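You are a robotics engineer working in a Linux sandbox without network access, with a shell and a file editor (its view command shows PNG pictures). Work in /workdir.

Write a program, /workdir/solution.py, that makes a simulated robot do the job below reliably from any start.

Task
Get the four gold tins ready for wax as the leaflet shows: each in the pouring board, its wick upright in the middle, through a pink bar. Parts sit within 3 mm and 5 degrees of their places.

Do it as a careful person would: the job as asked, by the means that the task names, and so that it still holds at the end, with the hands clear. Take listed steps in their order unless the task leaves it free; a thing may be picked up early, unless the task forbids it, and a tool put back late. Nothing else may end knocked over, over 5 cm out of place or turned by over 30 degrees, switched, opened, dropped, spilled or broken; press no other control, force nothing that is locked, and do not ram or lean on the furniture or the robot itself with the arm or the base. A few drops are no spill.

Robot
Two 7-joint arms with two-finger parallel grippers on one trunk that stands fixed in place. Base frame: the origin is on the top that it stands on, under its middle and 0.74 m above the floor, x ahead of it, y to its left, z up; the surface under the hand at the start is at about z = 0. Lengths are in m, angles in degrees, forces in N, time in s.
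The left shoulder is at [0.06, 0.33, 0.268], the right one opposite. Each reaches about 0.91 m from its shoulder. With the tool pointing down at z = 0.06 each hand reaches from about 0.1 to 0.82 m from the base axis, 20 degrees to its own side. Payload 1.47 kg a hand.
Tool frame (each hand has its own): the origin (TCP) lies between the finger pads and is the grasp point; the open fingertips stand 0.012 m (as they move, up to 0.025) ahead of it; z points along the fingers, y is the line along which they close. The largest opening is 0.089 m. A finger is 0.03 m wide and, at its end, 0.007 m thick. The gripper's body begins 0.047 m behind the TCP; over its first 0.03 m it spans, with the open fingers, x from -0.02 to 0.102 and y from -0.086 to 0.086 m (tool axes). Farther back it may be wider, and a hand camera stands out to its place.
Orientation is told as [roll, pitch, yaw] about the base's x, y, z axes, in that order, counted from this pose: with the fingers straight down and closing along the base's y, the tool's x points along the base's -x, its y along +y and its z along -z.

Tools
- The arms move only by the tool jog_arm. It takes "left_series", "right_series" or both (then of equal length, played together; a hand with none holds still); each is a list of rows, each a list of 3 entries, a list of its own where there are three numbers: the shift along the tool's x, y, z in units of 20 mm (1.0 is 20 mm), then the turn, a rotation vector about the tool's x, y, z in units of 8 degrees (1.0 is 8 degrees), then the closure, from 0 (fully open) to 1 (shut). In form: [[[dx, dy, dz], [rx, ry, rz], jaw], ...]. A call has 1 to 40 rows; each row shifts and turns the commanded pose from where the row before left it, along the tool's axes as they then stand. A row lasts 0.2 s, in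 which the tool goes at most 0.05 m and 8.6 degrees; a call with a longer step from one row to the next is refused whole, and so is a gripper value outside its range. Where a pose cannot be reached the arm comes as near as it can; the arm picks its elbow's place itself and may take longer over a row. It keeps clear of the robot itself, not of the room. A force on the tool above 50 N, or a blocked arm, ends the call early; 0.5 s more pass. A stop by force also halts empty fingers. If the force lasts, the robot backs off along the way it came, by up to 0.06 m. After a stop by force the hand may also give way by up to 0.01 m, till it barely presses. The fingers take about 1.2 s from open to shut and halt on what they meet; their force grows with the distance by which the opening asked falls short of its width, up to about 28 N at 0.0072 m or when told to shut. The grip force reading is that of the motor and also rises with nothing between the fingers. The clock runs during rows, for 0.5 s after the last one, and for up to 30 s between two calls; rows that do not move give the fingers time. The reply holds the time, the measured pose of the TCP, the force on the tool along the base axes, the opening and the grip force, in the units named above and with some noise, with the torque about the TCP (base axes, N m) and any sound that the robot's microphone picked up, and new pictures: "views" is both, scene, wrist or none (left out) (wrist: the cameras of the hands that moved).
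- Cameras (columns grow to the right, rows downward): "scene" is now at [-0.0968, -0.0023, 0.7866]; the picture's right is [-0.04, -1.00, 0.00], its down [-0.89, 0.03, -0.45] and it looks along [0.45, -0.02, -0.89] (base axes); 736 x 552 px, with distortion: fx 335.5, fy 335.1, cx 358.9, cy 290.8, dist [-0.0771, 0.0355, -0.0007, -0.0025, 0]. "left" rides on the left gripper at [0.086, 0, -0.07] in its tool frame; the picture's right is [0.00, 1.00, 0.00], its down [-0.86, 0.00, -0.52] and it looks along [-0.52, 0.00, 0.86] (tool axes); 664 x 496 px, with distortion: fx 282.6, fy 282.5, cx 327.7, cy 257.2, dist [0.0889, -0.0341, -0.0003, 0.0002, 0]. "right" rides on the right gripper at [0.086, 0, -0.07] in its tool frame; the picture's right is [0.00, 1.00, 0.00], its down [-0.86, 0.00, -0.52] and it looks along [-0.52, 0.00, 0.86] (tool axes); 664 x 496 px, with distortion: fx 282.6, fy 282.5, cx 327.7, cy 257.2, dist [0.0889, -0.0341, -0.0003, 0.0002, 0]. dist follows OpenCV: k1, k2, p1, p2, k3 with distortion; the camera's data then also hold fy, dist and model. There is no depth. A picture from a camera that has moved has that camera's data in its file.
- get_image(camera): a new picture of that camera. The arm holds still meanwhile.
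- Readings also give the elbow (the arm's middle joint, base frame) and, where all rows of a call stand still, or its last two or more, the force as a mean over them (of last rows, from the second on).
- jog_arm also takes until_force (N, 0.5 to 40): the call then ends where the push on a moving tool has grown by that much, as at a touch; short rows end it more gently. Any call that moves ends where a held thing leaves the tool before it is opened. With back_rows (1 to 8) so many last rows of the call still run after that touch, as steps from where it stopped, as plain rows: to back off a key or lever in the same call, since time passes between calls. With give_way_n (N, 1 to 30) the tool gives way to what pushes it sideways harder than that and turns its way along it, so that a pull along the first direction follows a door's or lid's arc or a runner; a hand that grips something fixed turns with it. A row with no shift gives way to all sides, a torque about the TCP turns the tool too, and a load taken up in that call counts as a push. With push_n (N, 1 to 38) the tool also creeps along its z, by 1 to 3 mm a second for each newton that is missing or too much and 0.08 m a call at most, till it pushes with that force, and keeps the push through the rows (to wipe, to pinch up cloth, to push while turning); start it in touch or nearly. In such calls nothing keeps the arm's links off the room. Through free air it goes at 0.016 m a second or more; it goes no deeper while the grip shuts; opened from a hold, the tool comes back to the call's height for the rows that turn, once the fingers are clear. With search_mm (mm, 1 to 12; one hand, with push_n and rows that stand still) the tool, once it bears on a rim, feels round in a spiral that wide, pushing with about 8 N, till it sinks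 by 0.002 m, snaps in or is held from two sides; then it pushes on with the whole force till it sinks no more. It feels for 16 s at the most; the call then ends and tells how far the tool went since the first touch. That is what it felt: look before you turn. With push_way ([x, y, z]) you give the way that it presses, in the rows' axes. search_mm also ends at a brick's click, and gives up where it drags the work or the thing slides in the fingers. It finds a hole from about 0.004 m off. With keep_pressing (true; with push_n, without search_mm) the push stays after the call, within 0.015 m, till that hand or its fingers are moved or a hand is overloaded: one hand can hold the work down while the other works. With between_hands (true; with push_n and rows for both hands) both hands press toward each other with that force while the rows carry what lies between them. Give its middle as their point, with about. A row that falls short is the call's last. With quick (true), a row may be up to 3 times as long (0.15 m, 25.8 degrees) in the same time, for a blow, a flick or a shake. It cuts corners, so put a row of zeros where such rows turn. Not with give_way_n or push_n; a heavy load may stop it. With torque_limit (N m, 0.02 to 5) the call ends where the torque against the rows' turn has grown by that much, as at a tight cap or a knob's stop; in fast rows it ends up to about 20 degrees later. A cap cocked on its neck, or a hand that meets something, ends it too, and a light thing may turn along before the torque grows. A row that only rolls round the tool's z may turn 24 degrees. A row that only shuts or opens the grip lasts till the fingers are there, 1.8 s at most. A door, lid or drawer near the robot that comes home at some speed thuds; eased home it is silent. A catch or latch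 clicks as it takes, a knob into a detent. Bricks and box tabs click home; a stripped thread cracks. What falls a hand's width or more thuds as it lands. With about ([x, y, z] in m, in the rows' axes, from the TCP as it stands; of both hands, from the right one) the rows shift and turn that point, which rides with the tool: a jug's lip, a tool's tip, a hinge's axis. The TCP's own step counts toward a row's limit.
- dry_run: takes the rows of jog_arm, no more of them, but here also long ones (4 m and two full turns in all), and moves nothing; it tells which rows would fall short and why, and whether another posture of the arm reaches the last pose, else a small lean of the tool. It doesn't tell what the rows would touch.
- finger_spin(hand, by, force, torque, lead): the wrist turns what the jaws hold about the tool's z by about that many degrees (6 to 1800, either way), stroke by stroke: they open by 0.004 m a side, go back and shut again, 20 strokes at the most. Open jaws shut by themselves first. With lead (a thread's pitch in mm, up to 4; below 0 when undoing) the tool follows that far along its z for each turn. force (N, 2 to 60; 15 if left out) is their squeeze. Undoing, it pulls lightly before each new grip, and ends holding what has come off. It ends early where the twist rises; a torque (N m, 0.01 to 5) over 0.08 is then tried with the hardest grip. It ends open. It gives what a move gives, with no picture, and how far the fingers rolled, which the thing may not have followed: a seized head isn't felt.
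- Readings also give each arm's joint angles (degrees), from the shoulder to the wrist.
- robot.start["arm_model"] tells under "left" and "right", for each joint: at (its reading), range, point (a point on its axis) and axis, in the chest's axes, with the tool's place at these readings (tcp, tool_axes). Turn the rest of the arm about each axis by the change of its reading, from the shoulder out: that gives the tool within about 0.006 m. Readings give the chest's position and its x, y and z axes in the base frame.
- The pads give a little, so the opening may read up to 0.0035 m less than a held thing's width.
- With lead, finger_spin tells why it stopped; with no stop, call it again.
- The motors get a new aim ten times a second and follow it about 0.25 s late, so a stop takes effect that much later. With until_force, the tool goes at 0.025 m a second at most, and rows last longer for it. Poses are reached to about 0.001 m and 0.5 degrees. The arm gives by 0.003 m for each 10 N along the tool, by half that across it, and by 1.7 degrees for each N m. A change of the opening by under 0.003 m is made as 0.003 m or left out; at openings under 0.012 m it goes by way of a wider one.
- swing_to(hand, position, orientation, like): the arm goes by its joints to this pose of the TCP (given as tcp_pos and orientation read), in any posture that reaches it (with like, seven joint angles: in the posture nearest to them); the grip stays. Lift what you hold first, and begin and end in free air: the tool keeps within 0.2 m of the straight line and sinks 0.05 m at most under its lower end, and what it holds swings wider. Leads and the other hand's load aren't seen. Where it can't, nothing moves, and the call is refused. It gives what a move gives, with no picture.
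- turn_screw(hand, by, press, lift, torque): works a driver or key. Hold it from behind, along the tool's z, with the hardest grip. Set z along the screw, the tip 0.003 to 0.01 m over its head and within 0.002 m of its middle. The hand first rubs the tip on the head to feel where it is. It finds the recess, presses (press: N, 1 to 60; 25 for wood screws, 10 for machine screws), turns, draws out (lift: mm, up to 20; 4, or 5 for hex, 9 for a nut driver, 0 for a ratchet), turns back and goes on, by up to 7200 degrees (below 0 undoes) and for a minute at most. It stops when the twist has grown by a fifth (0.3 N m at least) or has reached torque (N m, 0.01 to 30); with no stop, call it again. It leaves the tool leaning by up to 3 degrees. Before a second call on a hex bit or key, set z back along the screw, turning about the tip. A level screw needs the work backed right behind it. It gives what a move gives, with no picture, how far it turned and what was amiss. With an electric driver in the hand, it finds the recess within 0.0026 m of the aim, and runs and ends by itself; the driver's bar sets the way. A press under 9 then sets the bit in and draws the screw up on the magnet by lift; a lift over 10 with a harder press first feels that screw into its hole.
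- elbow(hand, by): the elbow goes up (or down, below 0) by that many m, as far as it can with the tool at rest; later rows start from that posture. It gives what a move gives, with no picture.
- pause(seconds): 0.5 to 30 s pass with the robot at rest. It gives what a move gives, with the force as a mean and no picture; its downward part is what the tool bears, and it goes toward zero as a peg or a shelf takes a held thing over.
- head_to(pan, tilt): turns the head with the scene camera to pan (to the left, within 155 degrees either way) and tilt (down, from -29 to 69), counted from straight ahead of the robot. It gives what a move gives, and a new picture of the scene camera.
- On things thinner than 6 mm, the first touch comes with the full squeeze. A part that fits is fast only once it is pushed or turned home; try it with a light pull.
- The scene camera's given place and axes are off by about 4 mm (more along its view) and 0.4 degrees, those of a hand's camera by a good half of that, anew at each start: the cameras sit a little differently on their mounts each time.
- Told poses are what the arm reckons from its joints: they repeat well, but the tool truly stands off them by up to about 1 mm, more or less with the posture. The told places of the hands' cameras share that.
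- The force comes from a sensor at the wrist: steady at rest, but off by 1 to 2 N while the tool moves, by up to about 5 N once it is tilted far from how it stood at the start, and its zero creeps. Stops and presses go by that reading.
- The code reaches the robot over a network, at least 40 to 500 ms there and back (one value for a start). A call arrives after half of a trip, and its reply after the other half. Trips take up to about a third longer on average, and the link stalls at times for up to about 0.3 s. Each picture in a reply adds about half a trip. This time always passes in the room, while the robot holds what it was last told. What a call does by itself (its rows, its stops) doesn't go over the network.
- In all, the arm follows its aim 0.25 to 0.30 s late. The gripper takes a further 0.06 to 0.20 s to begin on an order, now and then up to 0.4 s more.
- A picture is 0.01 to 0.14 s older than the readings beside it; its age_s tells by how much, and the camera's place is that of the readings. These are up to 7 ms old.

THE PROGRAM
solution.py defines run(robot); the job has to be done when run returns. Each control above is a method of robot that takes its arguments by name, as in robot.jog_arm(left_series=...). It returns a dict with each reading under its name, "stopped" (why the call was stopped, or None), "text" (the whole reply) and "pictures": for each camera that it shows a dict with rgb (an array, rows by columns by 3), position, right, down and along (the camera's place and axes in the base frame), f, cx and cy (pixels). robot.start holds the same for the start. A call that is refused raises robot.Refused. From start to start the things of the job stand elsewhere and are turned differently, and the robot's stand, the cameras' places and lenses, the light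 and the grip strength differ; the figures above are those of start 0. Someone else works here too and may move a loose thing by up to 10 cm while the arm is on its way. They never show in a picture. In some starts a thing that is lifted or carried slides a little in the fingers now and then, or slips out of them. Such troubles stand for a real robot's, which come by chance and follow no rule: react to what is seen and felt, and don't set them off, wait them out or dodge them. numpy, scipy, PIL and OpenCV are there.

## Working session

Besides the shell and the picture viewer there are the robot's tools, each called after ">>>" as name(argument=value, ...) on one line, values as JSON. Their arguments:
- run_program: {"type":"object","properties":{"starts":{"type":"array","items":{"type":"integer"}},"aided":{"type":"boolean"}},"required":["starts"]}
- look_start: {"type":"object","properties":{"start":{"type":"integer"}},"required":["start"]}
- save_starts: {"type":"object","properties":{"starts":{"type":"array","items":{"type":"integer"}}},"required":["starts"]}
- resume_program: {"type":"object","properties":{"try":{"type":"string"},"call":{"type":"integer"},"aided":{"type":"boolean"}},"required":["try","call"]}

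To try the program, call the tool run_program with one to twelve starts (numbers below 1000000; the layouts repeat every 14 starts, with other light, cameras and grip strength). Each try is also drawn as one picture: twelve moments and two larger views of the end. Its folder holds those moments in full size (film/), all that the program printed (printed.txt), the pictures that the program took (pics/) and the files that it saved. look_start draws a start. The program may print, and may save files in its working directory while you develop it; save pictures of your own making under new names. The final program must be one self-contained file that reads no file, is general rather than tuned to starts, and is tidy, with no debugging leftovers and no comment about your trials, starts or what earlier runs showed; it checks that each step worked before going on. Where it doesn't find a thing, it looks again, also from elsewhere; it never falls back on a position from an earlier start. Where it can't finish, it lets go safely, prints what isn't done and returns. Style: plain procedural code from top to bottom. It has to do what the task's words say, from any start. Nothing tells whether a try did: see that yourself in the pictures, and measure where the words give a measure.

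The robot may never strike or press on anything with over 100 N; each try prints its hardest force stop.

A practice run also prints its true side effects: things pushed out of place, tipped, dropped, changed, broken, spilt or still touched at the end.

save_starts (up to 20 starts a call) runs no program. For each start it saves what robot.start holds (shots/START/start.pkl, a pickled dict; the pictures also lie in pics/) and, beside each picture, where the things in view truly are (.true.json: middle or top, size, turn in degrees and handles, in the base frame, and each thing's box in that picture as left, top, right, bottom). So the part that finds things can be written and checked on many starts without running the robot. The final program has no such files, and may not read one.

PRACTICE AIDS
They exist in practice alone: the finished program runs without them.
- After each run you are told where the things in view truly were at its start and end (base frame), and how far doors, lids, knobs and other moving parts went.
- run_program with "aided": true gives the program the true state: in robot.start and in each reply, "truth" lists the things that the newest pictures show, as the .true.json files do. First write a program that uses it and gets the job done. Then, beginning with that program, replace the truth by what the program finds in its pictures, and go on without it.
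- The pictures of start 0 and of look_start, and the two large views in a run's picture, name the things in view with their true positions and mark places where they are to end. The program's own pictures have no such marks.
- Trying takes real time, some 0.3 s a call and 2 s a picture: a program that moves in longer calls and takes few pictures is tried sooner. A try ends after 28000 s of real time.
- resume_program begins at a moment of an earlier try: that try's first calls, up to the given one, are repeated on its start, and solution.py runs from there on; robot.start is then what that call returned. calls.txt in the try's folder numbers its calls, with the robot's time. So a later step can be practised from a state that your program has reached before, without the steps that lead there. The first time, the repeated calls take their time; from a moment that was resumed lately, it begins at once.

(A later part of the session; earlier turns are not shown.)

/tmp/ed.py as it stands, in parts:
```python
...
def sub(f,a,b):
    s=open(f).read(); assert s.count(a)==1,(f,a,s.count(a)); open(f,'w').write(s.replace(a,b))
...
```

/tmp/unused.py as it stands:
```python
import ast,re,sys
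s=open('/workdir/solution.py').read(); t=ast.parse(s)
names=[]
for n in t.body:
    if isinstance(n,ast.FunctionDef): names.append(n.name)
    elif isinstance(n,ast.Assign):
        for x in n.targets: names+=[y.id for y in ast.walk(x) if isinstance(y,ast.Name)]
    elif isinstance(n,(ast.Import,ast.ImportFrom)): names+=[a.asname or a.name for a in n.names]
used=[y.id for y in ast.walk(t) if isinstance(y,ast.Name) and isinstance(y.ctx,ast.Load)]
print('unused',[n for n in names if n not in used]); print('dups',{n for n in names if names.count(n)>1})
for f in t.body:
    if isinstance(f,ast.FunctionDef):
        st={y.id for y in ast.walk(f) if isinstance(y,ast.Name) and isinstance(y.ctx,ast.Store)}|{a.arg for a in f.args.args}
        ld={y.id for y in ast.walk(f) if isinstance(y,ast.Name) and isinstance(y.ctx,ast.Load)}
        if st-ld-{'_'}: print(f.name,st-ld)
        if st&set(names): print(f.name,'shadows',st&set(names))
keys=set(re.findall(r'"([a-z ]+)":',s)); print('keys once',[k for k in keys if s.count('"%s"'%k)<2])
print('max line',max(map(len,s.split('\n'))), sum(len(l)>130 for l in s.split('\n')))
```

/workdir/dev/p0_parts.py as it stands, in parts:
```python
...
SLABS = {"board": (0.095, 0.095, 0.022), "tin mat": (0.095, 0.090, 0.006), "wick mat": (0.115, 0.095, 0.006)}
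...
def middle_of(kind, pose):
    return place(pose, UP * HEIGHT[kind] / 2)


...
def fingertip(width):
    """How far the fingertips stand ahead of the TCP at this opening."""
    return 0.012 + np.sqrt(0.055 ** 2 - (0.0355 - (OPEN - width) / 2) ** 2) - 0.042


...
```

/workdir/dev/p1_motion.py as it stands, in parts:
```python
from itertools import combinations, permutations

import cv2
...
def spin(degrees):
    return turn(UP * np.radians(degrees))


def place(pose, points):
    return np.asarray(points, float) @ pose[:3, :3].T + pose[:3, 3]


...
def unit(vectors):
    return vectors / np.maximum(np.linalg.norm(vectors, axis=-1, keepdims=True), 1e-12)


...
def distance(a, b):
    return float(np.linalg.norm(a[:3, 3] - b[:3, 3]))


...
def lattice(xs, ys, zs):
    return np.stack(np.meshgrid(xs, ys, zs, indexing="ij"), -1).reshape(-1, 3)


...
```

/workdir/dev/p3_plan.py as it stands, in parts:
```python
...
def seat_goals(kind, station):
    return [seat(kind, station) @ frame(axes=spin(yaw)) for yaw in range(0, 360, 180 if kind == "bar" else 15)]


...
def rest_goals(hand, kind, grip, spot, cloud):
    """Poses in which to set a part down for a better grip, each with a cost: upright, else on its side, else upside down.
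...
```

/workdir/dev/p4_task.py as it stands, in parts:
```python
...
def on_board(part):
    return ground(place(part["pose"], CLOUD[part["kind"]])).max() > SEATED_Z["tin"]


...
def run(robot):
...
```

```bash
cd /workdir; cat dev/p4_task.py
```

```text
# ---------------------------------------------------------------- looking round

PARK = {"left": tool_at(0.25, 0.70, 0.30, 150), "right": tool_at(0.25, -0.70, 0.30, 60)}
SIDES = {"left": (90, 200, 280), "right": (270, 160, 80)}
PARTS = 12
MATS = {"left": "tin mat", "right": "wick mat"}


def park(hand):
    """Take a hand out of the way, and bring its arm back to its first posture there if the wrist has turned over."""
    if travel(hand, PARK[hand]) or wrist_over(hand):
        angles = Rotation.from_matrix(PARK[hand][:3, :3] @ DOWN).as_euler("xyz", degrees=True)
        try:
            state["reply"] = state["robot"].swing_to(hand=hand, position=PARK[hand][:3, 3].tolist(), orientation=angles.tolist(),
                                                     like=state["posture"][hand])
        except state["robot"].Refused:
            print(f"The {hand} arm could not swing back to its resting place.")
        state["aim"][hand] = measured(hand)


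def wrist_over(hand):
    return abs(state["reply"][hand + "_joint angles"][4]) > 105


def use(hand):
    """Work with this hand from now on, with the other one out of the way."""
    state["hand"] = hand
    for other in HANDS:
        if wrist_over(other) or (other != hand and distance(state["aim"][other], PARK[other]) > 0.03):
            park(other)


def watch(spot, yaw, reach=0.23, slant=18, grip=None):
    """A picture of this spot by the working hand's camera, or None where it can't get to see it."""
    hand = state["hand"]
    for tool in view_poses(hand, spot, yaw, reach, slant)[:8]:
        poses = way(hand, state["aim"][hand], tool, grip)
        if reachable(hand, poses):
            state["jaw"][hand] *= grip is not None
            follow(hand, poses)
            if grip is None and opening(hand) < OPEN - 0.001:
                set_jaw(hand, OPEN)
            return look(hand)
    return None


def hand_yaw():
    return sum(tool_angles(state["hand"], state["aim"][state["hand"]])[1:])


def move_board(pose):
    """Take the board to be at this pose, with all that is seated in it."""
    change = pose @ np.linalg.inv(state["slabs"]["board"])
    for thing in state["things"]:
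        if thing["station"] is not None:
            thing["pose"] = change @ thing["pose"]
    state["slabs"]["board"] = pose


def track_board(view):
    """Correct the board's pose by its edges, its pockets and its tins. False if it isn't about where it was."""
    board = state["slabs"]["board"]
    tins = [seated_at("tin", station) for station in range(4)]
    rims = [rim if tin is None else place(np.linalg.inv(board) @ tin["pose"], MOUTH) for rim, tin in zip(POCKET_RIMS, tins)]
    level = frame(board[:3, 3] * [1, 1, 0], spin(heading(board[:3, 0])))
    steepness = unit((view["pose"] - board)[:3, 3])[2]
    found = fit([masked(view, bodies_of(state["things"], ["bar"]), 1)], [("dark", rims), ("warm", SOLIDS["board"])],
                level, level[:3, 3], [0.005, 0.005, 0.001 * steepness ** 3, 0.2, 0.2, 2], COARSE)
    good = found["matches"][0] > 0.45 and found["strain"] < 4
    if good:
        move_board(found["pose"])
    return good


def find_board(grip=None):
    """Look for the board from high up, round where it was. False if it isn't found."""
    for yaw in SIDES[state["hand"]]:
        before = state["slabs"]["board"]
        view = watch(before[:3, 3], yaw, 0.36, 15, grip)
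        pose = None if view is None else find_slab(view, "board")
        if pose is not None:
            move_board(pose @ frame(axes=spin(90 * round((heading(before[:3, 0]) - heading(pose[:3, 0])) / 90))))
            if track_board(view):
                return True
            move_board(before)
    return False


def things_of(kind):
    return [thing for thing in state["things"] if thing["kind"] == kind]


def forget(part):
    state["things"] = [thing for thing in state["things"] if thing is not part]
    state["lost at"] = part["pose"][:3, 3]


def refit(views, part, rolls=(), **options):
    """A new fit of a known part, rolled about its length by one of these angles if that fits clearly better."""
    kind, pose = part["kind"], part["pose"]
    views = [masked(view, bodies_of(state["things"], [kind], part), 2) for view in views]
    fits = [fit_part(views, kind, nudged(pose, middle_of(kind, pose), np.r_[0, 0, 0, roll * pose[:3, 0]]), **options)
            for roll in (0, *rolls)]
    best = max(fits, key=lambda found: found["match"])
    return best if best["match"] > fits[0]["match"] + 0.12 else fits[0]


def take_stock(views, spot):
    """Strike the loose things off the list that have gone from round this spot, and add those that are new."""
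    for thing in list(state["things"]):
        if thing["station"] is None and np.linalg.norm(thing["pose"][:3, 3] - spot) < 0.15:
            found = refit(views, thing)
            if found["seen"] > 0.7 and found["match"] < 0.3:
                forget(thing)
    for kind in ("tin", "bar", "wick"):
        tries = [(find_level, chosen) for chosen in [views] + list(combinations(views, 2)) * (len(views) > 2)] + [(find_slanted, views)] * 2
        for find, chosen in [(find_wicks, views)] if kind == "wick" else tries:
            missing = 4 - len(things_of(kind))
            parts = find(chosen, kind, state["things"]) if missing else []
            for part in [part for part in parts if np.linalg.norm(part["pose"][:3, 3] - spot) < 0.3][:missing]:
                stations = [station for station in ready_stations(kind) if in_place(kind, part["pose"], station)]
                state["things"].append({"kind": kind, "pose": part["pose"], "station": next(iter(stations), None)})


def look_over(spot, reach):
    """Look at a spot from three sides and take stock of what is there."""
    use("left" if spot[1] > 0.1 else "right" if spot[1] < -0.2 else state["hand"])
    hand = state["hand"]
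    views = [view for view in (watch(spot, yaw, reach, 22) for yaw in SIDES[hand]) if view is not None]
    for view in views:
        mat = None if MATS[hand] in state["slabs"] else find_slab(view, MATS[hand], np.sign(SHOULDER[hand][1]))
        if mat is not None:
            state["slabs"][MATS[hand]] = mat
    if len(views) > 1:
        take_stock(views, spot)


def search(near):
    """Look for the parts that are missing: round this spot first, then all over the table."""
    areas = lattice([0.22, 0.38], np.arange(-0.5, 0.51, 0.2), [0.0])
    for spot in [near * [1, 1, 0]] + sorted(areas, key=lambda area: np.linalg.norm(area - near)):
        if len(state["things"]) < PARTS:
            look_over(spot, 0.27)


def survey():
    """Find the leaflet, the board and the parts. False if there is no board to work on."""
    for hand in HANDS:
        start = state["aim"][hand]
        back = frame([min(start[0, 3], 0.32), start[1, 3], 0.30], start[:3, :3])
        follow(hand, line(start, back) + route(hand, back, PARK[hand]))
        state["posture"][hand] = list(state["reply"][hand + "_joint angles"])
    view = look("scene")
    for pan, tilt in ((0, 55), (-15, 62), (15, 62), (0, 68)):
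        state["leaflet"] = find_leaflet(view)
        board = None if state["leaflet"] is None else find_slab(view, "board")
        if board is not None:
            break
        view = view_of("scene", state["robot"].head_to(pan=pan, tilt=tilt)["pictures"]["scene"])
    else:
        return False
    state["slabs"]["board"] = board
    for hand in HANDS[::-1]:
        use(hand)
        for yaw in SIDES[hand]:
            view = watch(state["slabs"]["board"][:3, 3], yaw)
            if view is not None and calibrate(hand, view):
                break
        if (view is None or not track_board(view)) and not find_board():
            return False
        if distance(state["slabs"]["board"], board) < 0.018:
            state["leaflet"] = shifted(state["leaflet"], (state["slabs"]["board"] - board)[:3, 3] * [1, 1, 0])
            board = state["slabs"]["board"]
        look_over(np.array([0.31, SHOULDER[hand][1], 0.0]), 0.32)
    state["lost at"] = np.array([0.31, SHOULDER["left" if len(things_of("tin")) < 4 else "right"][1], 0.0])
    return True


# ---------------------------------------------------------------- checking

def in_place(kind, pose, station):
    off = np.linalg.inv(seat(kind, station)) @ pose
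    aside = np.linalg.norm(place(off, UP * HEIGHT[kind] * (kind == "tin"))[:2])
    twist = abs(wrapped(heading(off[:3, 0]), 180)) * (kind == "bar")
    return aside < (0.0027 if kind == "tin" else 0.0022) and abs(off[2, 3]) < 0.003 and tilt_of(off[:3, 2]) < 4 and twist < 3.5


def wick_stands(view, station):
    """Whether the end of a wick stands up over the middle of this station."""
    pose = seat("wick", station)
    return fit([view], [("streak", [STEM_END])], pose, pose[:3, 3], [0.001, 0.001, 0.001, 0, 0, 0], (3, 2, 2))["match"] > 0.5


def seems_right(views, part, station):
    """A new fit of a part that should be at this station, and whether it is there as it should be."""
    found = refit(views, part, play=[0.005, 0.005, 0.003, 2.5, 2.5, 6])
    found["bare"] = part["kind"] != "tin" and not any(wick_stands(view, station) for view in views)
    return found, found["good"] and in_place(part["kind"], found["pose"], station) and not found["bare"]


def inspect(part, station):
    """Look whether a part is in its seat, from a second side if it doesn't seem so. What isn't seen is struck off."""
    views, yaw, wick = [], hand_yaw(), part if part["kind"] == "wick" else seated_at("wick", station)
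    part["station"], found = None, {"good": False, "bare": False}
    for turned in (0, 90 if (yaw - tool_angles(state["hand"], state["aim"][state["hand"]])[1]) < 180 else -90):
        view = watch(seat(part["kind"], station)[:3, 3], yaw + turned, *((0.18, 26) if part["kind"] == "bar" else (0.21, 18)))
        if view is not None and (track_board(view) or find_board()):
            views.append(view)
            found, right = seems_right(views, part, station)
            if right:
                part["station"] = station
                break
    if found["bare"] and wick is not None:
        forget(wick)
    if found["good"]:
        part["pose"] = found["pose"]
    else:
        forget(part)


def review():
    """Look once more at the topmost part at each station, and closely at what doesn't seem right."""
    view = watch(state["slabs"]["board"][:3, 3] + UP * 0.03, hand_yaw(), 0.24, 15)
    if view is None or not track_board(view):
        find_board()
    for station in range(4):
        for part in [part for part in (seated_at(kind, station) for kind in KINDS) if part is not None][-1:]:
            if view is None or not seems_right([view], part, station)[1]:
                inspect(part, station)


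# ---------------------------------------------------------------- taking and putting

CLOSE_PLAY = [0.008, 0.008, 0.002, 2, 2, 12]
SLACK = {"tin": 0.007, "wick": 0.007, "bar": 0.004}


def holding(grip):
    """Whether the jaws stand at the part's width. A wick's tab is too thin to tell from nothing."""
    slack = min(0.0045, 0.7 * grip["width"]) if grip["width"] > TAB_THICKNESS else 0.003
    return abs(opening(grip["hand"]) - grip["width"]) < slack


def put_pose(grip):
    return grip["goal"] @ np.linalg.inv(grip["held"])


def over_pose(grip):
    return shifted(put_pose(grip), UP * (0.02 if grip["station"] is None else OVER))


def workable(hand, part, station, limit=np.inf):
    """The best plan for this part that the arm can carry out, or None."""
    for grip in [grip for grip in plans(hand, part, station) if grip["put cost"] < limit][:6]:
        use(hand)
        hover, over = shifted(grip["tool"], UP * HOVER), over_pose(grip)
        if reachable(hand, way(hand, state["aim"][hand], hover) + [grip["tool"]],
                     way(hand, grip["tool"], over, grip, part) + [put_pose(grip)]):
            return grip
    return None


def take(part, grip):
    """Go to a part, look at it again and pinch it. Returns the grip that holds it, or None."""
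    hand = grip["hand"]
    for _ in range(4):
        state["jaw"][hand] = 1 - grip["wide"] / OPEN
        hover = shifted(grip["tool"], UP * HOVER)
        if travel(hand, hover):
            return None
        found = refit([look(hand)], part, (90, 180, 270) * (part["kind"] == "bar"), play=CLOSE_PLAY)
        if not found["good"]:
            forget(part)
            return None
        part["pose"] = found["pose"]
        grip = workable(hand, part, grip["station"])
        if grip is None:
            return None
        if distance(hover, shifted(grip["tool"], UP * HOVER)) < 0.015 and angle_between(hover, grip["tool"]) < 20:
            break
    else:
        return None
    state["jaw"][hand] = 1 - grip["wide"] / OPEN
    hover = shifted(grip["tool"], UP * HOVER)
    slide(hand, hover)
    slide(hand, grip["tool"], 0.005, until_force=5)
    found = refit([unmasked(look(hand))], part, reaches=FINE, play=CLOSE_PLAY)
    stayed = np.linalg.norm(middle_of(part["kind"], found["pose"]) - middle_of(part["kind"], part["pose"])) < 0.004
    if (found["match"] > 0.45 and stayed or found["seen"] < 0.15) and distance(measured(hand), grip["tool"]) < 0.004:
        grip["held"] = np.linalg.inv(state["aim"][hand]) @ part["pose"]
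        set_jaw(hand, max(0, grip["width"] - 0.008))
        if holding(grip):
            forget(part)
            return grip
        set_jaw(hand, grip["wide"])
    slide(hand, hover)
    return None


def check_hold(view, grip):
    """See how the part sits in the fingers now, also where it may have slid to. Returns the view with the part hidden."""
    tool, kind = view["tool"], grip["kind"]
    pose, pivot = tool @ grip["held"], place(tool, UP * (fingertip(grip["width"]) - 0.011))
    views, shapes = [view if kind == "wick" else unmasked(view)], shapes_of(kind, pose, [view])
    near, *slid = (fit(views, shapes, shifted(pose, slip), pivot, [0.002, 0.0007, 0.003, 1, 4, 3], COARSE, tool[:3, :3])
                   for slip in lattice([0, -0.012, 0.012], [0], [0, 0.008, 0.016]) @ tool[:3, :3].T)
    far = max(slid, key=lambda found: found["match"] * (found["seen"] > 0.2))
    if near["seen"] > 0.2 and far["match"] > max(0.55, near["match"] + 0.25) and far["seen"] > 0.2:
        pose = far["pose"]
    elif near["seen"] > 0.2 and near["match"] > 0.4:
        pose = near["pose"]
    grip["held"] = np.linalg.inv(tool) @ pose
    return masked(view, [(pose, SOLIDS[kind])], 3)


def aim_again(grip):
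    """Look at the part in the hand and at the board, and correct the goal. False if the board is gone."""
    view = check_hold(look(grip["hand"]), grip)
    if grip["station"] is None:
        return True
    if not (track_board(view) or find_board(grip)):
        return False
    goals = [(goal, angle_between(goal, grip["goal"]) / 10) for goal in seat_goals(grip["kind"], grip["station"])]
    grip["goal"] = best_goal(grip["hand"], grip, goals, obstacles(goals[0][0][:3, 3]))[1]
    return True


def set_aside(grip):
    """Aim for a free spot in place of the seat, if there is one that the part can be put on as it is held."""
    hand = grip["hand"]
    spot = free_spot(hand, {"pose": grip["goal"]})
    cloud, state["regrips"] = obstacles(spot), {}
    cost, goal = best_goal(hand, grip, rest_goals(hand, grip["kind"], grip, spot, cloud), cloud)
    if np.isfinite(cost):
        grip.update(goal=goal, station=None)


def bring(grip):
    """Carry the part over its goal and lower it till it rests there. False if it didn't get there.

    A part that stops short of its seat twice is set aside."""
    hand, misses = grip["hand"], 0
    for _ in range(9):
        stopped = travel(hand, over_pose(grip), grip)
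        if not holding(grip) or "left the tool" in (stopped or "") or not aim_again(grip):
            return False
        if distance(state["aim"][hand], over_pose(grip)) > 0.008 or angle_between(state["aim"][hand], over_pose(grip)) > 8:
            continue
        slide(hand, over_pose(grip))
        stopped = slide(hand, shifted(put_pose(grip), -UP * 0.003), 0.005, until_force=3)
        misses += 1
        if not holding(grip) or "left the tool" in (stopped or ""):
            return False
        if measured(hand)[2, 3] - put_pose(grip)[2, 3] < SLACK[grip["kind"]] or misses == 4:
            return True
        slide(hand, over_pose(grip))
        if misses == 2:
            set_aside(grip)
    return False


def let_go(grip, arrived):
    """Open the fingers, with the part set down first if it still hangs in them, and rise clear of it."""
    hand = grip["hand"]
    if not arrived:
        state["reply"] = state["robot"].pause(seconds=1.0)
    if not arrived and holding(grip):
        lowest = place(state["aim"][hand] @ grip["held"], CLOUD[grip["kind"]])[:, 2].min()
        slide(hand, shifted(state["aim"][hand], -UP * (lowest + 0.003)), 0.005, until_force=3)
    set_jaw(hand, release_opening(grip))
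    state["grip"] = None
    slide(hand, shifted(state["aim"][hand], UP * OVER))


def move_part(part, grip):
    """Take a part to its goal and see whether it stays there."""
    tool, grip = grip["tool"], take(part, grip)
    if grip is None or grip["station"] is None:
        state["tried"].append(tool)
    if grip is None:
        return
    state["grip"] = grip
    arrived = bring(grip)
    state["lost at"] = (measured(grip["hand"]) @ grip["held"])[:3, 3]
    let_go(grip, arrived)
    if arrived and grip["station"] is not None:
        part["pose"] = grip["goal"]
        state["things"].append(part)
        inspect(part, grip["station"])


# ---------------------------------------------------------------- the job

def empty_stations(kind):
    return [station for station in range(4) if seated_at(kind, station) is None]


def ready_stations(kind):
    """The stations that lack only this part to go on."""
    below = KINDS[:KINDS.index(kind)]
    return [station for station in empty_stations(kind) if all(seated_at(other, station) for other in below)]


def on_board(part):
    return ground(place(part["pose"], CLOUD[part["kind"]])).max() > SEATED_Z["tin"]


def open_stations(part):
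    """The empty seats for this part that no loose thing lies in the way of, those beyond the others first."""
    loose = [thing for thing in state["things"] if thing["station"] is None and thing is not part]
    cloud = np.vstack([np.zeros((0, 3))] + [place(thing["pose"], CLOUD[thing["kind"]]) for thing in loose])
    spots = {station: seat(part["kind"], station)[:3, 3] for station in empty_stations(part["kind"])}
    away = {station: np.linalg.norm((spot - part["pose"][:3, 3]) * [0.3, 1, 0]) for station, spot in spots.items()}
    free = [station for station, spot in spots.items() if not (np.linalg.norm((cloud - spot)[:, :2], axis=1) < 0.03).any()]
    return sorted(free, key=lambda station: away[station] if on_board(part) else -away[station] - 0.5 * spots[station][0])


def next_move(kind):
    """A part to move and a plan for it: what lies loose on the board comes first, then the nearest part of this kind."""
    board = state["slabs"]["board"]
    parts = [thing for thing in state["things"] if thing["station"] is None and (thing["kind"] == kind or on_board(thing))]
    parts.sort(key=lambda part: -1 - middle_of(part["kind"], part["pose"])[2] if on_board(part) else distance(part["pose"], board))
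    for part in parts:
        y = part["pose"][1, 3]
        hands = ("left", "right") if y > 0.1 or (y > -0.2 and part["kind"] == "tin") else ("right", "left")
        stations = open_stations(part) if part["kind"] == kind else []
        for hand in hands[:1 if abs(y) > 0.25 else 2]:
            for station, limit in [(station, 14) for station in stations] + [(None, np.inf)]:
                grip = workable(hand, part, station, limit)
                if grip is not None:
                    return part, grip
    return None


def work():
    """Put in the tins, then the wicks, then the bars. The board is looked over after each step and each mishap."""
    reviewed, counted, setbacks = KINDS[0], PARTS, 0
    for _ in range(90):
        kind = next((kind for kind in KINDS if empty_stations(kind)), None)
        if len(state["things"]) < counted:
            near = state["lost at"]
            review()
            search(near)
            counted = len(state["things"])
        elif kind != reviewed:
            review()
            reviewed = kind
        elif kind is None or setbacks > 2:
            return
        else:
            move = next_move(kind)
            if move is not None:
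                move_part(*move)
                continue
            for thing in [thing for thing in things_of(kind) if thing["station"] is None]:
                forget(thing)
            counted, setbacks = PARTS, setbacks + 1


def run(robot):
    state.update(robot=robot, reply=robot.start, slabs={}, things=[], leaflet=None, grip=None, hand="right", posture={}, tried=[],
                 jaw={hand: 0.0 for hand in HANDS}, mount={hand: CAMERA_MOUNT for hand in HANDS})
    state["aim"] = {hand: measured(hand) for hand in HANDS}
    surveyed = False
    for _ in range(3):
        try:
            surveyed = surveyed or survey()
            if surveyed:
                work()
                break
        except Exception as error:
            print("A step broke off:", repr(error))
            if state["grip"] is not None:
                let_go(state["grip"], False)
    if not surveyed:
        print("The leaflet or the pouring board was not found.")
    if state["leaflet"] is not None and "board" in state["slabs"]:
        use(None)
    for kind in KINDS:
        if empty_stations(kind):
            print(f"Not done: {len(empty_stations(kind))} of the 4 {kind}s are not in place.")
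```

```bash
cd /workdir; awk 'length>130 {print FILENAME": "FNR": "length": "$0}' dev/p0_parts.py dev/p1_motion.py dev/p2_vision.py dev/p2b_find.py dev/p3_plan.py dev/p4_task.py; grep -n '\brun\b' dev/p[0-4]*.py; cat dev/wrap.py; cat dev/faults.py; cat /tmp/mode.py; cat /tmp/acc.py
```

```text
dev/p0_parts.py: 19: 136: BOARD_EDGE = np.vstack([lattice([0.095], np.linspace(-0.095, 0.087, 24), [SLABS["board"][2]]) @ spin(yaw) for yaw in (0, 90, 180, 270)])
dev/p2b_find.py: 152: 131:     level, size, yaws = (0.030, (0.020, 0.020, 0.014), [0]) if kind == "tin" else (0.010, (0.034, 0.006, 0.012), range(0, 180, 10))
dev/p2b_find.py: 200: 141:         pale, cool, dark = (np.array([sample(view[key], pixels + side * across) for side in (0, 1, -1)]) for key in ("pale", "cool", "dark"))
dev/p3_plan.py: 90: 131:     corners = place(tool, lattice([-0.015, 0.015], np.array([-wide - 0.018, -width, width, wide + 0.018]) / 2, [fingertip(width)]))
dev/p3_plan.py: 207: 131:         goals = rest_goals(hand, kind, grip, spot, cloud) if station is None else [(goal, 0) for goal in seat_goals(kind, station)]
dev/p4_task.py: 118: 140:         tries = [(find_level, chosen) for chosen in [views] + list(combinations(views, 2)) * (len(views) > 2)] + [(find_slanted, views)] * 2
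dev/p4_task.py: 424: 131:     parts.sort(key=lambda part: -1 - middle_of(part["kind"], part["pose"])[2] if on_board(part) else distance(part["pose"], board))
dev/p1_motion.py:193:    """Whether the arm can run through these lists of poses, one after the other, from where it is."""
dev/p2_vision.py:87:        run = (camera - points)[..., :2] * np.clip((top[2] - points[..., 2:]) / (camera[2] - points[..., 2:] + 1e-9), 0, 1)
dev/p2_vision.py:88:        share = np.clip(-(near * run).sum(-1) / ((run * run).sum(-1) + 1e-12), 0, 1)
dev/p2_vision.py:89:        least, *ends = (np.linalg.norm(near + run * s, axis=-1) for s in (share[..., None], 0, 1))
dev/p2_vision.py:102:        run = np.r_[0, np.cumsum(np.linalg.norm(sides, axis=1))]
dev/p2_vision.py:103:        count = int(np.clip(run[-1] / 3, 8, 120))
dev/p2_vision.py:104:        stops = (np.arange(count) + 0.5) * run[-1] / count
dev/p2_vision.py:105:        points.append(np.stack([np.interp(stops, run, column) for column in solid[closed].T], 1))
dev/p2_vision.py:106:        normals.append(unit(sides[np.clip(np.searchsorted(run, stops) - 1, 0, len(sides) - 1)][:, ::-1] * [1, -1]))
dev/p2b_find.py:197:        run = pixels[:, 13:14] - pixels[:, :1]
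dev/p2b_find.py:199:        pixels, across = pixels + unit(run) * half * beyond, unit(run[..., ::-1] * [1, -1]) * half
dev/p2b_find.py:208:        weights.append(np.minimum(shown * np.linalg.norm(run[:, 0], axis=1) / 30, 1) ** 2)
dev/p4_task.py:462:def run(robot):


# ======================= DEV WRAPPER
import pickle as _pk, time as _tm, copy as _cp, traceback as _tb
_N={'gold tin':'tin','waxed wick':'wick','wick bar':'bar','pouring board':'board'}
_D={'n':0,'truth':None,'log':open('log.txt','w'),'elbow':9}
def _say(*a,out=False):
    s='%4.0f '%state['reply']['clock']+' '.join(str(x) for x in a); _D['log'].write(s+'\n'); _D['log'].flush()
    if out: _D['out']=_D.get('out',0)+1
    if out and (_D['out']<22 or 'END' in s): print(s.replace('; the commanded pose is now the measured one','')[:170])
def _mm(v): return np.round(np.asarray(v)*1000,1).tolist()
def _err(kind,pose):
    c=[t for t in (_D['truth'] or []) if _N.get(t['name'])==kind]
    m=middle_of(kind,pose) if kind!='board' else place(pose,[0,0,0.011])
    s='at %s tilt %.1f'%(_mm(m),tilt_of(pose[:3,2]))
    if not c: return s
    t=min(c,key=lambda t:np.linalg.norm(m-t['centre']))
    return s+' err %s truetilt %s'%(_mm(m-t['centre']),t['tilt'])+(' dyaw %.1f'%wrapped(heading(pose[:3,0])-t['yaw'],90) if kind in('bar','board') else '')
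def look(camera):
    if _D['n']>=240: raise SystemExit('too long')
    r=state['robot'].get_image(camera=camera); _D['n']+=1; _D['truth']=r.get('truth')
    tag=_tb.extract_stack()[-2].name; tag=_tb.extract_stack()[-3].name if tag=='watch' else tag
    st={k:v for k,v in state.items() if k not in('robot','reply')}
    _pk.dump(dict(pic=r['pictures'][camera],cam=camera,truth=r.get('truth'),state=st,read={k:v for k,v in state['reply'].items() if k not in ('pictures','truth')}),open('%03d_%s_%s.pkl'%(_D['n'],camera,tag),'wb'))
    _say('  pic',_D['n'],camera,tag)
    return view_of(camera,r['pictures'][camera])
def _wrap(name,after):
    f=globals()[name]
    def g(*a,**k):
        t=_tm.process_time(); r=f(*a,**k); _D['dt']=_tm.process_time()-t; after(r,*a,**k); return r
    globals()[name]=g
def _follow(r,hand,poses,**k):
    z=state['reply'][hand+'_elbow'][2]; _D['elbow']=min(_D['elbow'],z)
    if r: _say('  stop',hand,r[:110],_mm((measured(hand)-poses[-1])[:3,3]),state['reply'][hand+'_wrist_force'],out='changed' not in r and 'until' not in r)
    snd=state['reply'].get('sound') or [l for l in state['reply']['text'].split('\n') if 'thud' in l]
    if snd: _say('  sound',snd)
_wrap('follow',_follow)
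_wrap('reachable',lambda r,*a:r or _say('  unreachable'))
_wrap('calibrate',lambda r,h,v:_say('calibrate',h,r,out=not r))
_wrap('track_board',lambda r,v:_say('  board',r,_err('board',state['slabs']['board']),out=not r))
_wrap('refit',lambda r,vs,p,*a,**k:_say('  refit',p['kind'],r['good'],np.round(r['matches'],2),'seen %.2f strain %.1f'%(r['seen'],r['strain']),_err(p['kind'],r['pose'])))
def _found(r,*a):
    for p in r: _say('  found',p['kind'],np.round(p['matches'],2),'score %.2f seen %.2f'%(p.get('worth',0),p['seen']),_err(p['kind'],p['pose']))
_wrap('find_level',_found); _wrap('find_slanted',_found); _wrap('find_wicks',_found)
_wrap('look_over',lambda r,s,*a:_say('look_over',_mm(s),len(state['things']),list(state['slabs'])))
_se=search
def search(near):
    n,p=len(state['things']),_D['n']; _se(near); t=state['things'][-1]
    _say('SEARCH',n,'->',len(state['things']),'pics',p+1,_D['n'],t['kind'],t['station'],_err(t['kind'],t['pose']),out=True)
_wrap('park',lambda r,h:_say('park',h,state['reply'][h+'_joint angles']))
_wrap('set_aside',lambda r,g:_say('SET ASIDE',g['kind'],g['station'],_mm(g['goal'][:3,3]),out=True))
_wrap('wick_stands',lambda r,v,s:_say('  threaded',s,r))
def _plan(g,hand,part,station,*a):
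    _say('plan',hand,part['kind'],_mm(part['pose'][:3,3]),'->',station,g and 'cost %.1f put %.1f w %.3f/%.3f tilt %.0f/%.0f twist %.0f/%.0f'%(g['cost'],g['put cost'],g['width'],g['wide'],tilt_of(-g['tool'][:3,2]),tilt_of(-put_pose(g)[:3,2]),tool_angles(hand,g['tool'])[2],tool_angles(hand,put_pose(g))[2]),'cpu %.1f'%_D['dt'])
_mp=move_part
def move_part(part,g):
    odd=g['station'] is None or g['cost']>16
    _say('MOVE',g['hand'],g['kind'],_mm(middle_of(g['kind'],part['pose'])),'tilt %.0f ->'%tilt_of(part['pose'][:3,2]),g['station'],'cost %.0f w %.0f lean %.0f/%.0f'%(g['cost'],g['width']*1000,tilt_of(-g['tool'][:3,2]),tilt_of(-put_pose(g)[:3,2])),out=odd); _mp(part,g)
_wrap('workable',_plan)
_wrap('take',lambda r,p,g:_say('take',p['kind'],r is not None,opening(g['hand']),'pic',_D['n'],out=r is None))
_ch=check_hold
def check_hold(view,grip):
    h=grip['held']; r=_ch(view,grip); k=grip['kind']
    _say('  hold moved',_mm(middle_of(k,grip['held'])-middle_of(k,h)),np.round(np.degrees(turn_of(grip['held'][:3,:3]@h[:3,:3].T)),1),_err(k,view['tool']@grip['held'])); return r
_wrap('bring',lambda r,g:_say('bring',g['kind'],r,_mm((measured(g['hand'])-put_pose(g))[:3,3]),opening(g['hand']),out=not r and not _D.pop('injected',0)))
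def _inpl(r,kind,pose,station):
    off=np.linalg.inv(seat(kind,station))@pose
    _say('  in_place',kind,station,r,_mm(off[:3,3]),'tilt %.1f twist %.1f'%(tilt_of(off[:3,2]),wrapped(heading(off[:3,0]),180)))
_wrap('inspect',lambda r,p,s:_say('inspect',p['kind'],s,p['station'] is not None,'known' if any(t is p for t in state['things']) else 'lost',_err(p['kind'],p['pose']),'pic',_D['n'],out=p['station'] is None))
_wrap('in_place',_inpl)
_run=run
def run(robot):
    try: _run(robot)
    except BaseException: print(_tb.format_exc()[-1500:])
    _say('END pics',_D['n'],'min elbow',_D['elbow'],'cpu %.0f'%_tm.process_time(),out=True)
    T=(robot.get_image(camera='scene').get('truth') or []); tb=[t for t in T if t['name']=='pouring board']
    if tb and 'board' in state['slabs']:
        P=place(frame(tb[0]['centre'],spin(heading(state['slabs']['board'][:3,0]))),np.c_[POCKETS,np.zeros(4)])
        _say('END off',[(k,[round(1000*min([np.linalg.norm(np.subtract(t['centre'],[*p[:2],SEATED_Z[k]+HEIGHT[k]/2])) for t in T if _N.get(t['name'])==k]+[.999]),1) for p in P.tolist()]) for k in KINDS].__repr__().replace('np.float64',''),out=True)


# ======================= DEV: injected slips
_tr=travel
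def travel(hand,goal,grip=None):
    if 'rng' not in _D: _D['rng']=np.random.default_rng(int(abs(state['slabs']['board'][0,3])*1e7)); _D['faults']={k:0 for k in KINDS}
    if grip is None or grip.get('tested'): return _tr(hand,goal,grip)
    grip['tested']=True; k=grip['kind']; rng=_D['rng']
    if _D['faults'][k]>=FAULTS[k][1] or rng.random()>FAULTS[k][0]: return _tr(hand,goal,grip)
    _D['faults'][k]+=1; _D['injected']=1
    poses=way(hand,state['aim'][hand],goal,grip); n=max(1,int(round(len(poses)*rng.uniform(*FAULTS[k][2]))))
    r=follow(hand,poses[:n])
    if r: return r
    jaw=state['jaw'][hand]
    if len(FAULTS[k])>3:
        a=state['aim'][hand]; c=shifted(a,UP*max(0,0.11-a[2,3])); out=unit(c[:3,3]*[1,1,0]-SHOULDER[hand]*[1,1,0])
        ax=np.cross(out,UP)*FAULTS[k][3]
        follow(hand,line(a,c)+line(c,nudged(c,c[:3,3],np.r_[0,0,0,ax]))); poses=poses[:n]
    _say('INJECT',k,_mm((measured(hand)@grip['held'])[:3,3]),out=True)
    state['jaw'][hand]=max(0,1-(grip['width']+0.012)/OPEN)
    follow(hand,poses[n:n+3] or [state['aim'][hand]]); follow(hand,[state['aim'][hand]]*2)
    state['jaw'][hand]=jaw; follow(hand,[state['aim'][hand]])
    return 'left the tool'
FAULTS={'tin':(0.25,1,(0.2,0.9)),'wick':(0.3,1,(0.2,0.9),45),'bar':(0.3,1,(0.2,0.9))}
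_aa=aim_again
def aim_again(grip):
    r=_aa(grip); k=grip['kind']; seen=_D.setdefault('missed',{})
    if r and grip['station'] is not None and k!='wick' and seen.setdefault(k,id(grip))==id(grip) and not _D.get('done'+k):
        grip['goal']=shifted(grip['goal'],[0.006,0.002,0])
    if grip['station'] is None: _D['done'+k]=1
    _D.setdefault('keep',[]).append(grip)
    return r
exec(open('/workdir/dev/lib.py').read())
np.set_printoptions(precision=1)
R={k:[] for k in KINDS}
for run in sorted(sum([glob.glob('/workdir/runs/%s_*'%p) for p in sys.argv[1:]],[])):
    fs=sorted(glob.glob(run+'/*.pkl')); D=[pickle.load(open(f,'rb')) for f in fs]
    for i,(f,d) in enumerate(zip(fs,D)):
        if 'aim_again' not in f or i+1>=len(fs) or 'inspect' not in fs[i+1]: continue
        g=d['state']['grip']; k=g['kind']; st=g['station']; e=D[i+1]
        tb=[t for t in e['truth'] if t['name']=='pouring board']
        if not tb or st is None: continue
        tb=tb[0]
        yaw=heading(e['state']['slabs']['board'][:3,0]); 
        # board yaw: mean of own estimates while the board stands still
        ys=[heading(x['state']['slabs']['board'][:3,0]) for x in D[2:] if any(t['name']=='pouring board' and t['centre']==tb['centre'] and t['yaw']==tb['yaw'] for t in x['truth'])]
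        yaw=np.median(ys); pocket=place(frame(tb['centre'],spin(yaw)),np.r_[POCKETS[st],0])
        near=lambda kind:np.array(min([t['centre'] for t in e['truth'] if NAMES.get(t['name'])==kind],key=lambda c:np.linalg.norm((c-pocket)[:2])))
        p,t=near(k),near('tin'); tool=g['goal']@np.linalg.inv(g['held']); A=spin(heading(tool[:3,0]))
        goal=e['state']['things'][-1]['pose']
        R[k].append(np.r_[(p-pocket)[:2],(p-t)[:2],((p-pocket)@A)[:2],((p-t)@A)[:2],(p-goal[:3,3])[:2],((p-goal[:3,3])@A)[:2],(goal[:3,3]-pocket)[:2],tilt_of(-tool[:3,2])/1000,g['width']]*1000)
        if np.linalg.norm((p-pocket)[:2])>.0024: print(run[14:],f[-23:-14],k,st,R[k][-1])
print('         p-pocket   p-tin  | tool: p-pocket  p-tin | p-goal  tool p-goal | goal-pocket')
for k in KINDS:
    a=np.array(R[k]); print(k,len(a),'mean',a.mean(0)); print('         sd',a.std(0)); print('   dist pocket',np.percentile(np.hypot(a[:,0],a[:,1]),[50,90,100]),'tin',np.percentile(np.hypot(a[:,2],a[:,3]),[50,90,100]))
pickle.dump(R,open('/tmp/acc.pkl','wb'))
```

```bash
cd /workdir; cat > /tmp/e1.py <<'EOF'
exec(open('/tmp/ed.py').read())
sub('p1_motion.py','from itertools import combinations, permutations\n','''"""Get four candle tins ready for wax: tins into the pouring board, a wick into each tin, a bar over each wick.

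The parts are found by fitting their outlines to the hand cameras' pictures. Each one is looked at again before
it is pinched, in the fingers over its seat, and once it is let go. What went astray is searched for and put in anew.
"""

from itertools import combinations, permutations
''')
sub('p0_parts.py','''np.linspace(-0.095, 0.087, 24), [SLABS["board"][2]]) @ spin(yaw) for yaw in (0, 90, 180, 270)])''',
'''np.linspace(-0.095, 0.087, 24), [SLABS["board"][2]]) @ spin(yaw)
                        for yaw in (0, 90, 180, 270)])''')
sub('p2_vision.py','''        run = (camera - points)[..., :2] * np.clip((top[2] - points[..., 2:]) / (camera[2] - points[..., 2:] + 1e-9), 0, 1)
        share = np.clip(-(near * run).sum(-1) / ((run * run).sum(-1) + 1e-12), 0, 1)
        least, *ends = (np.linalg.norm(near + run * s, axis=-1) for s in (share[..., None], 0, 1))
''','''        ray = (camera - points)[..., :2] * np.clip((top[2] - points[..., 2:]) / (camera[2] - points[..., 2:] + 1e-9), 0, 1)
        share = np.clip(-(near * ray).sum(-1) / ((ray * ray).sum(-1) + 1e-12), 0, 1)
        least, *ends = (np.linalg.norm(near + ray * s, axis=-1) for s in (share[..., None], 0, 1))
''')
sub('p2_vision.py','''        run = np.r_[0, np.cumsum(np.linalg.norm(sides, axis=1))]
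        count = int(np.clip(run[-1] / 3, 8, 120))
        stops = (np.arange(count) + 0.5) * run[-1] / count
        points.append(np.stack([np.interp(stops, run, column) for column in solid[closed].T], 1))
        normals.append(unit(sides[np.clip(np.searchsorted(run, stops) - 1, 0, len(sides) - 1)][:, ::-1] * [1, -1]))
''','''        arc = np.r_[0, np.cumsum(np.linalg.norm(sides, axis=1))]
        count = int(np.clip(arc[-1] / 3, 8, 120))
        stops = (np.arange(count) + 0.5) * arc[-1] / count
        points.append(np.stack([np.interp(stops, arc, column) for column in solid[closed].T], 1))
        normals.append(unit(sides[np.clip(np.searchsorted(arc, stops) - 1, 0, len(sides) - 1)][:, ::-1] * [1, -1]))
''')
sub('p2b_find.py','        run = pixels[:, 13:14] - pixels[:, :1]','        span = pixels[:, 13:14] - pixels[:, :1]')
sub('p2b_find.py','pixels + unit(run) * half * beyond, unit(run[..., ::-1] * [1, -1]) * half','pixels + unit(span) * half * beyond, unit(span[..., ::-1] * [1, -1]) * half')
sub('p2b_find.py','np.linalg.norm(run[:, 0], axis=1)','np.linalg.norm(span[:, 0], axis=1)')
sub('p2b_find.py','''    level, size, yaws = (0.030, (0.020, 0.020, 0.014), [0]) if kind == "tin" else (0.010, (0.034, 0.006, 0.012), range(0, 180, 10))
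''','''    level, size = (0.030, (0.020, 0.020, 0.014)) if kind == "tin" else (0.010, (0.034, 0.006, 0.012))
    yaws = [0] if kind == "tin" else range(0, 180, 10)
''')
sub('p2b_find.py','''for side in (0, 1, -1)]) for key in ("pale", "cool", "dark"))''','''for side in (0, 1, -1)])
                            for key in ("pale", "cool", "dark"))''')
sub('p3_plan.py','''    corners = place(tool, lattice([-0.015, 0.015], np.array([-wide - 0.018, -width, width, wide + 0.018]) / 2, [fingertip(width)]))
''','''    faces = np.array([-wide - 0.018, -width, width, wide + 0.018]) / 2
    corners = place(tool, lattice([-0.015, 0.015], faces, [fingertip(width)]))
''')
sub('p3_plan.py','''        goals = rest_goals(hand, kind, grip, spot, cloud) if station is None else [(goal, 0) for goal in seat_goals(kind, station)]
''','''        if station is None:
            goals = rest_goals(hand, kind, grip, spot, cloud)
        else:
            goals = [(goal, 0) for goal in seat_goals(kind, station)]
''')
sub('p4_task.py','''    for kind in ("tin", "bar", "wick"):
        tries = [(find_level, chosen) for chosen in [views] + list(combinations(views, 2)) * (len(views) > 2)] + [(find_slanted, views)] * 2
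''','''    choices = [views] + list(combinations(views, 2)) * (len(views) > 2)
    tries = [(find_level, chosen) for chosen in choices] + [(find_slanted, views)] * 2
    for kind in ("tin", "bar", "wick"):
''')
sub('p4_task.py','''    parts.sort(key=lambda part: -1 - middle_of(part["kind"], part["pose"])[2] if on_board(part) else distance(part["pose"], board))
''','''    parts.sort(key=lambda part: -middle_of(part["kind"], part["pose"])[2] if on_board(part) else distance(part["pose"], board))
''')
EOF
python /tmp/e1.py; dev/build.sh; awk 'length>130' solution.py; python /tmp/unused.py; cp solution.py /tmp/solution_clean_v1.py; dev/build.sh wrap.py; ls runs | tail -5
```

```text
1497 ../solution.py
unused ['run']
dups set()
keys once []
max line 130 0
1576 ../solution.py
018_start48
019_start49
019_start50
019_start51
019_start52
```

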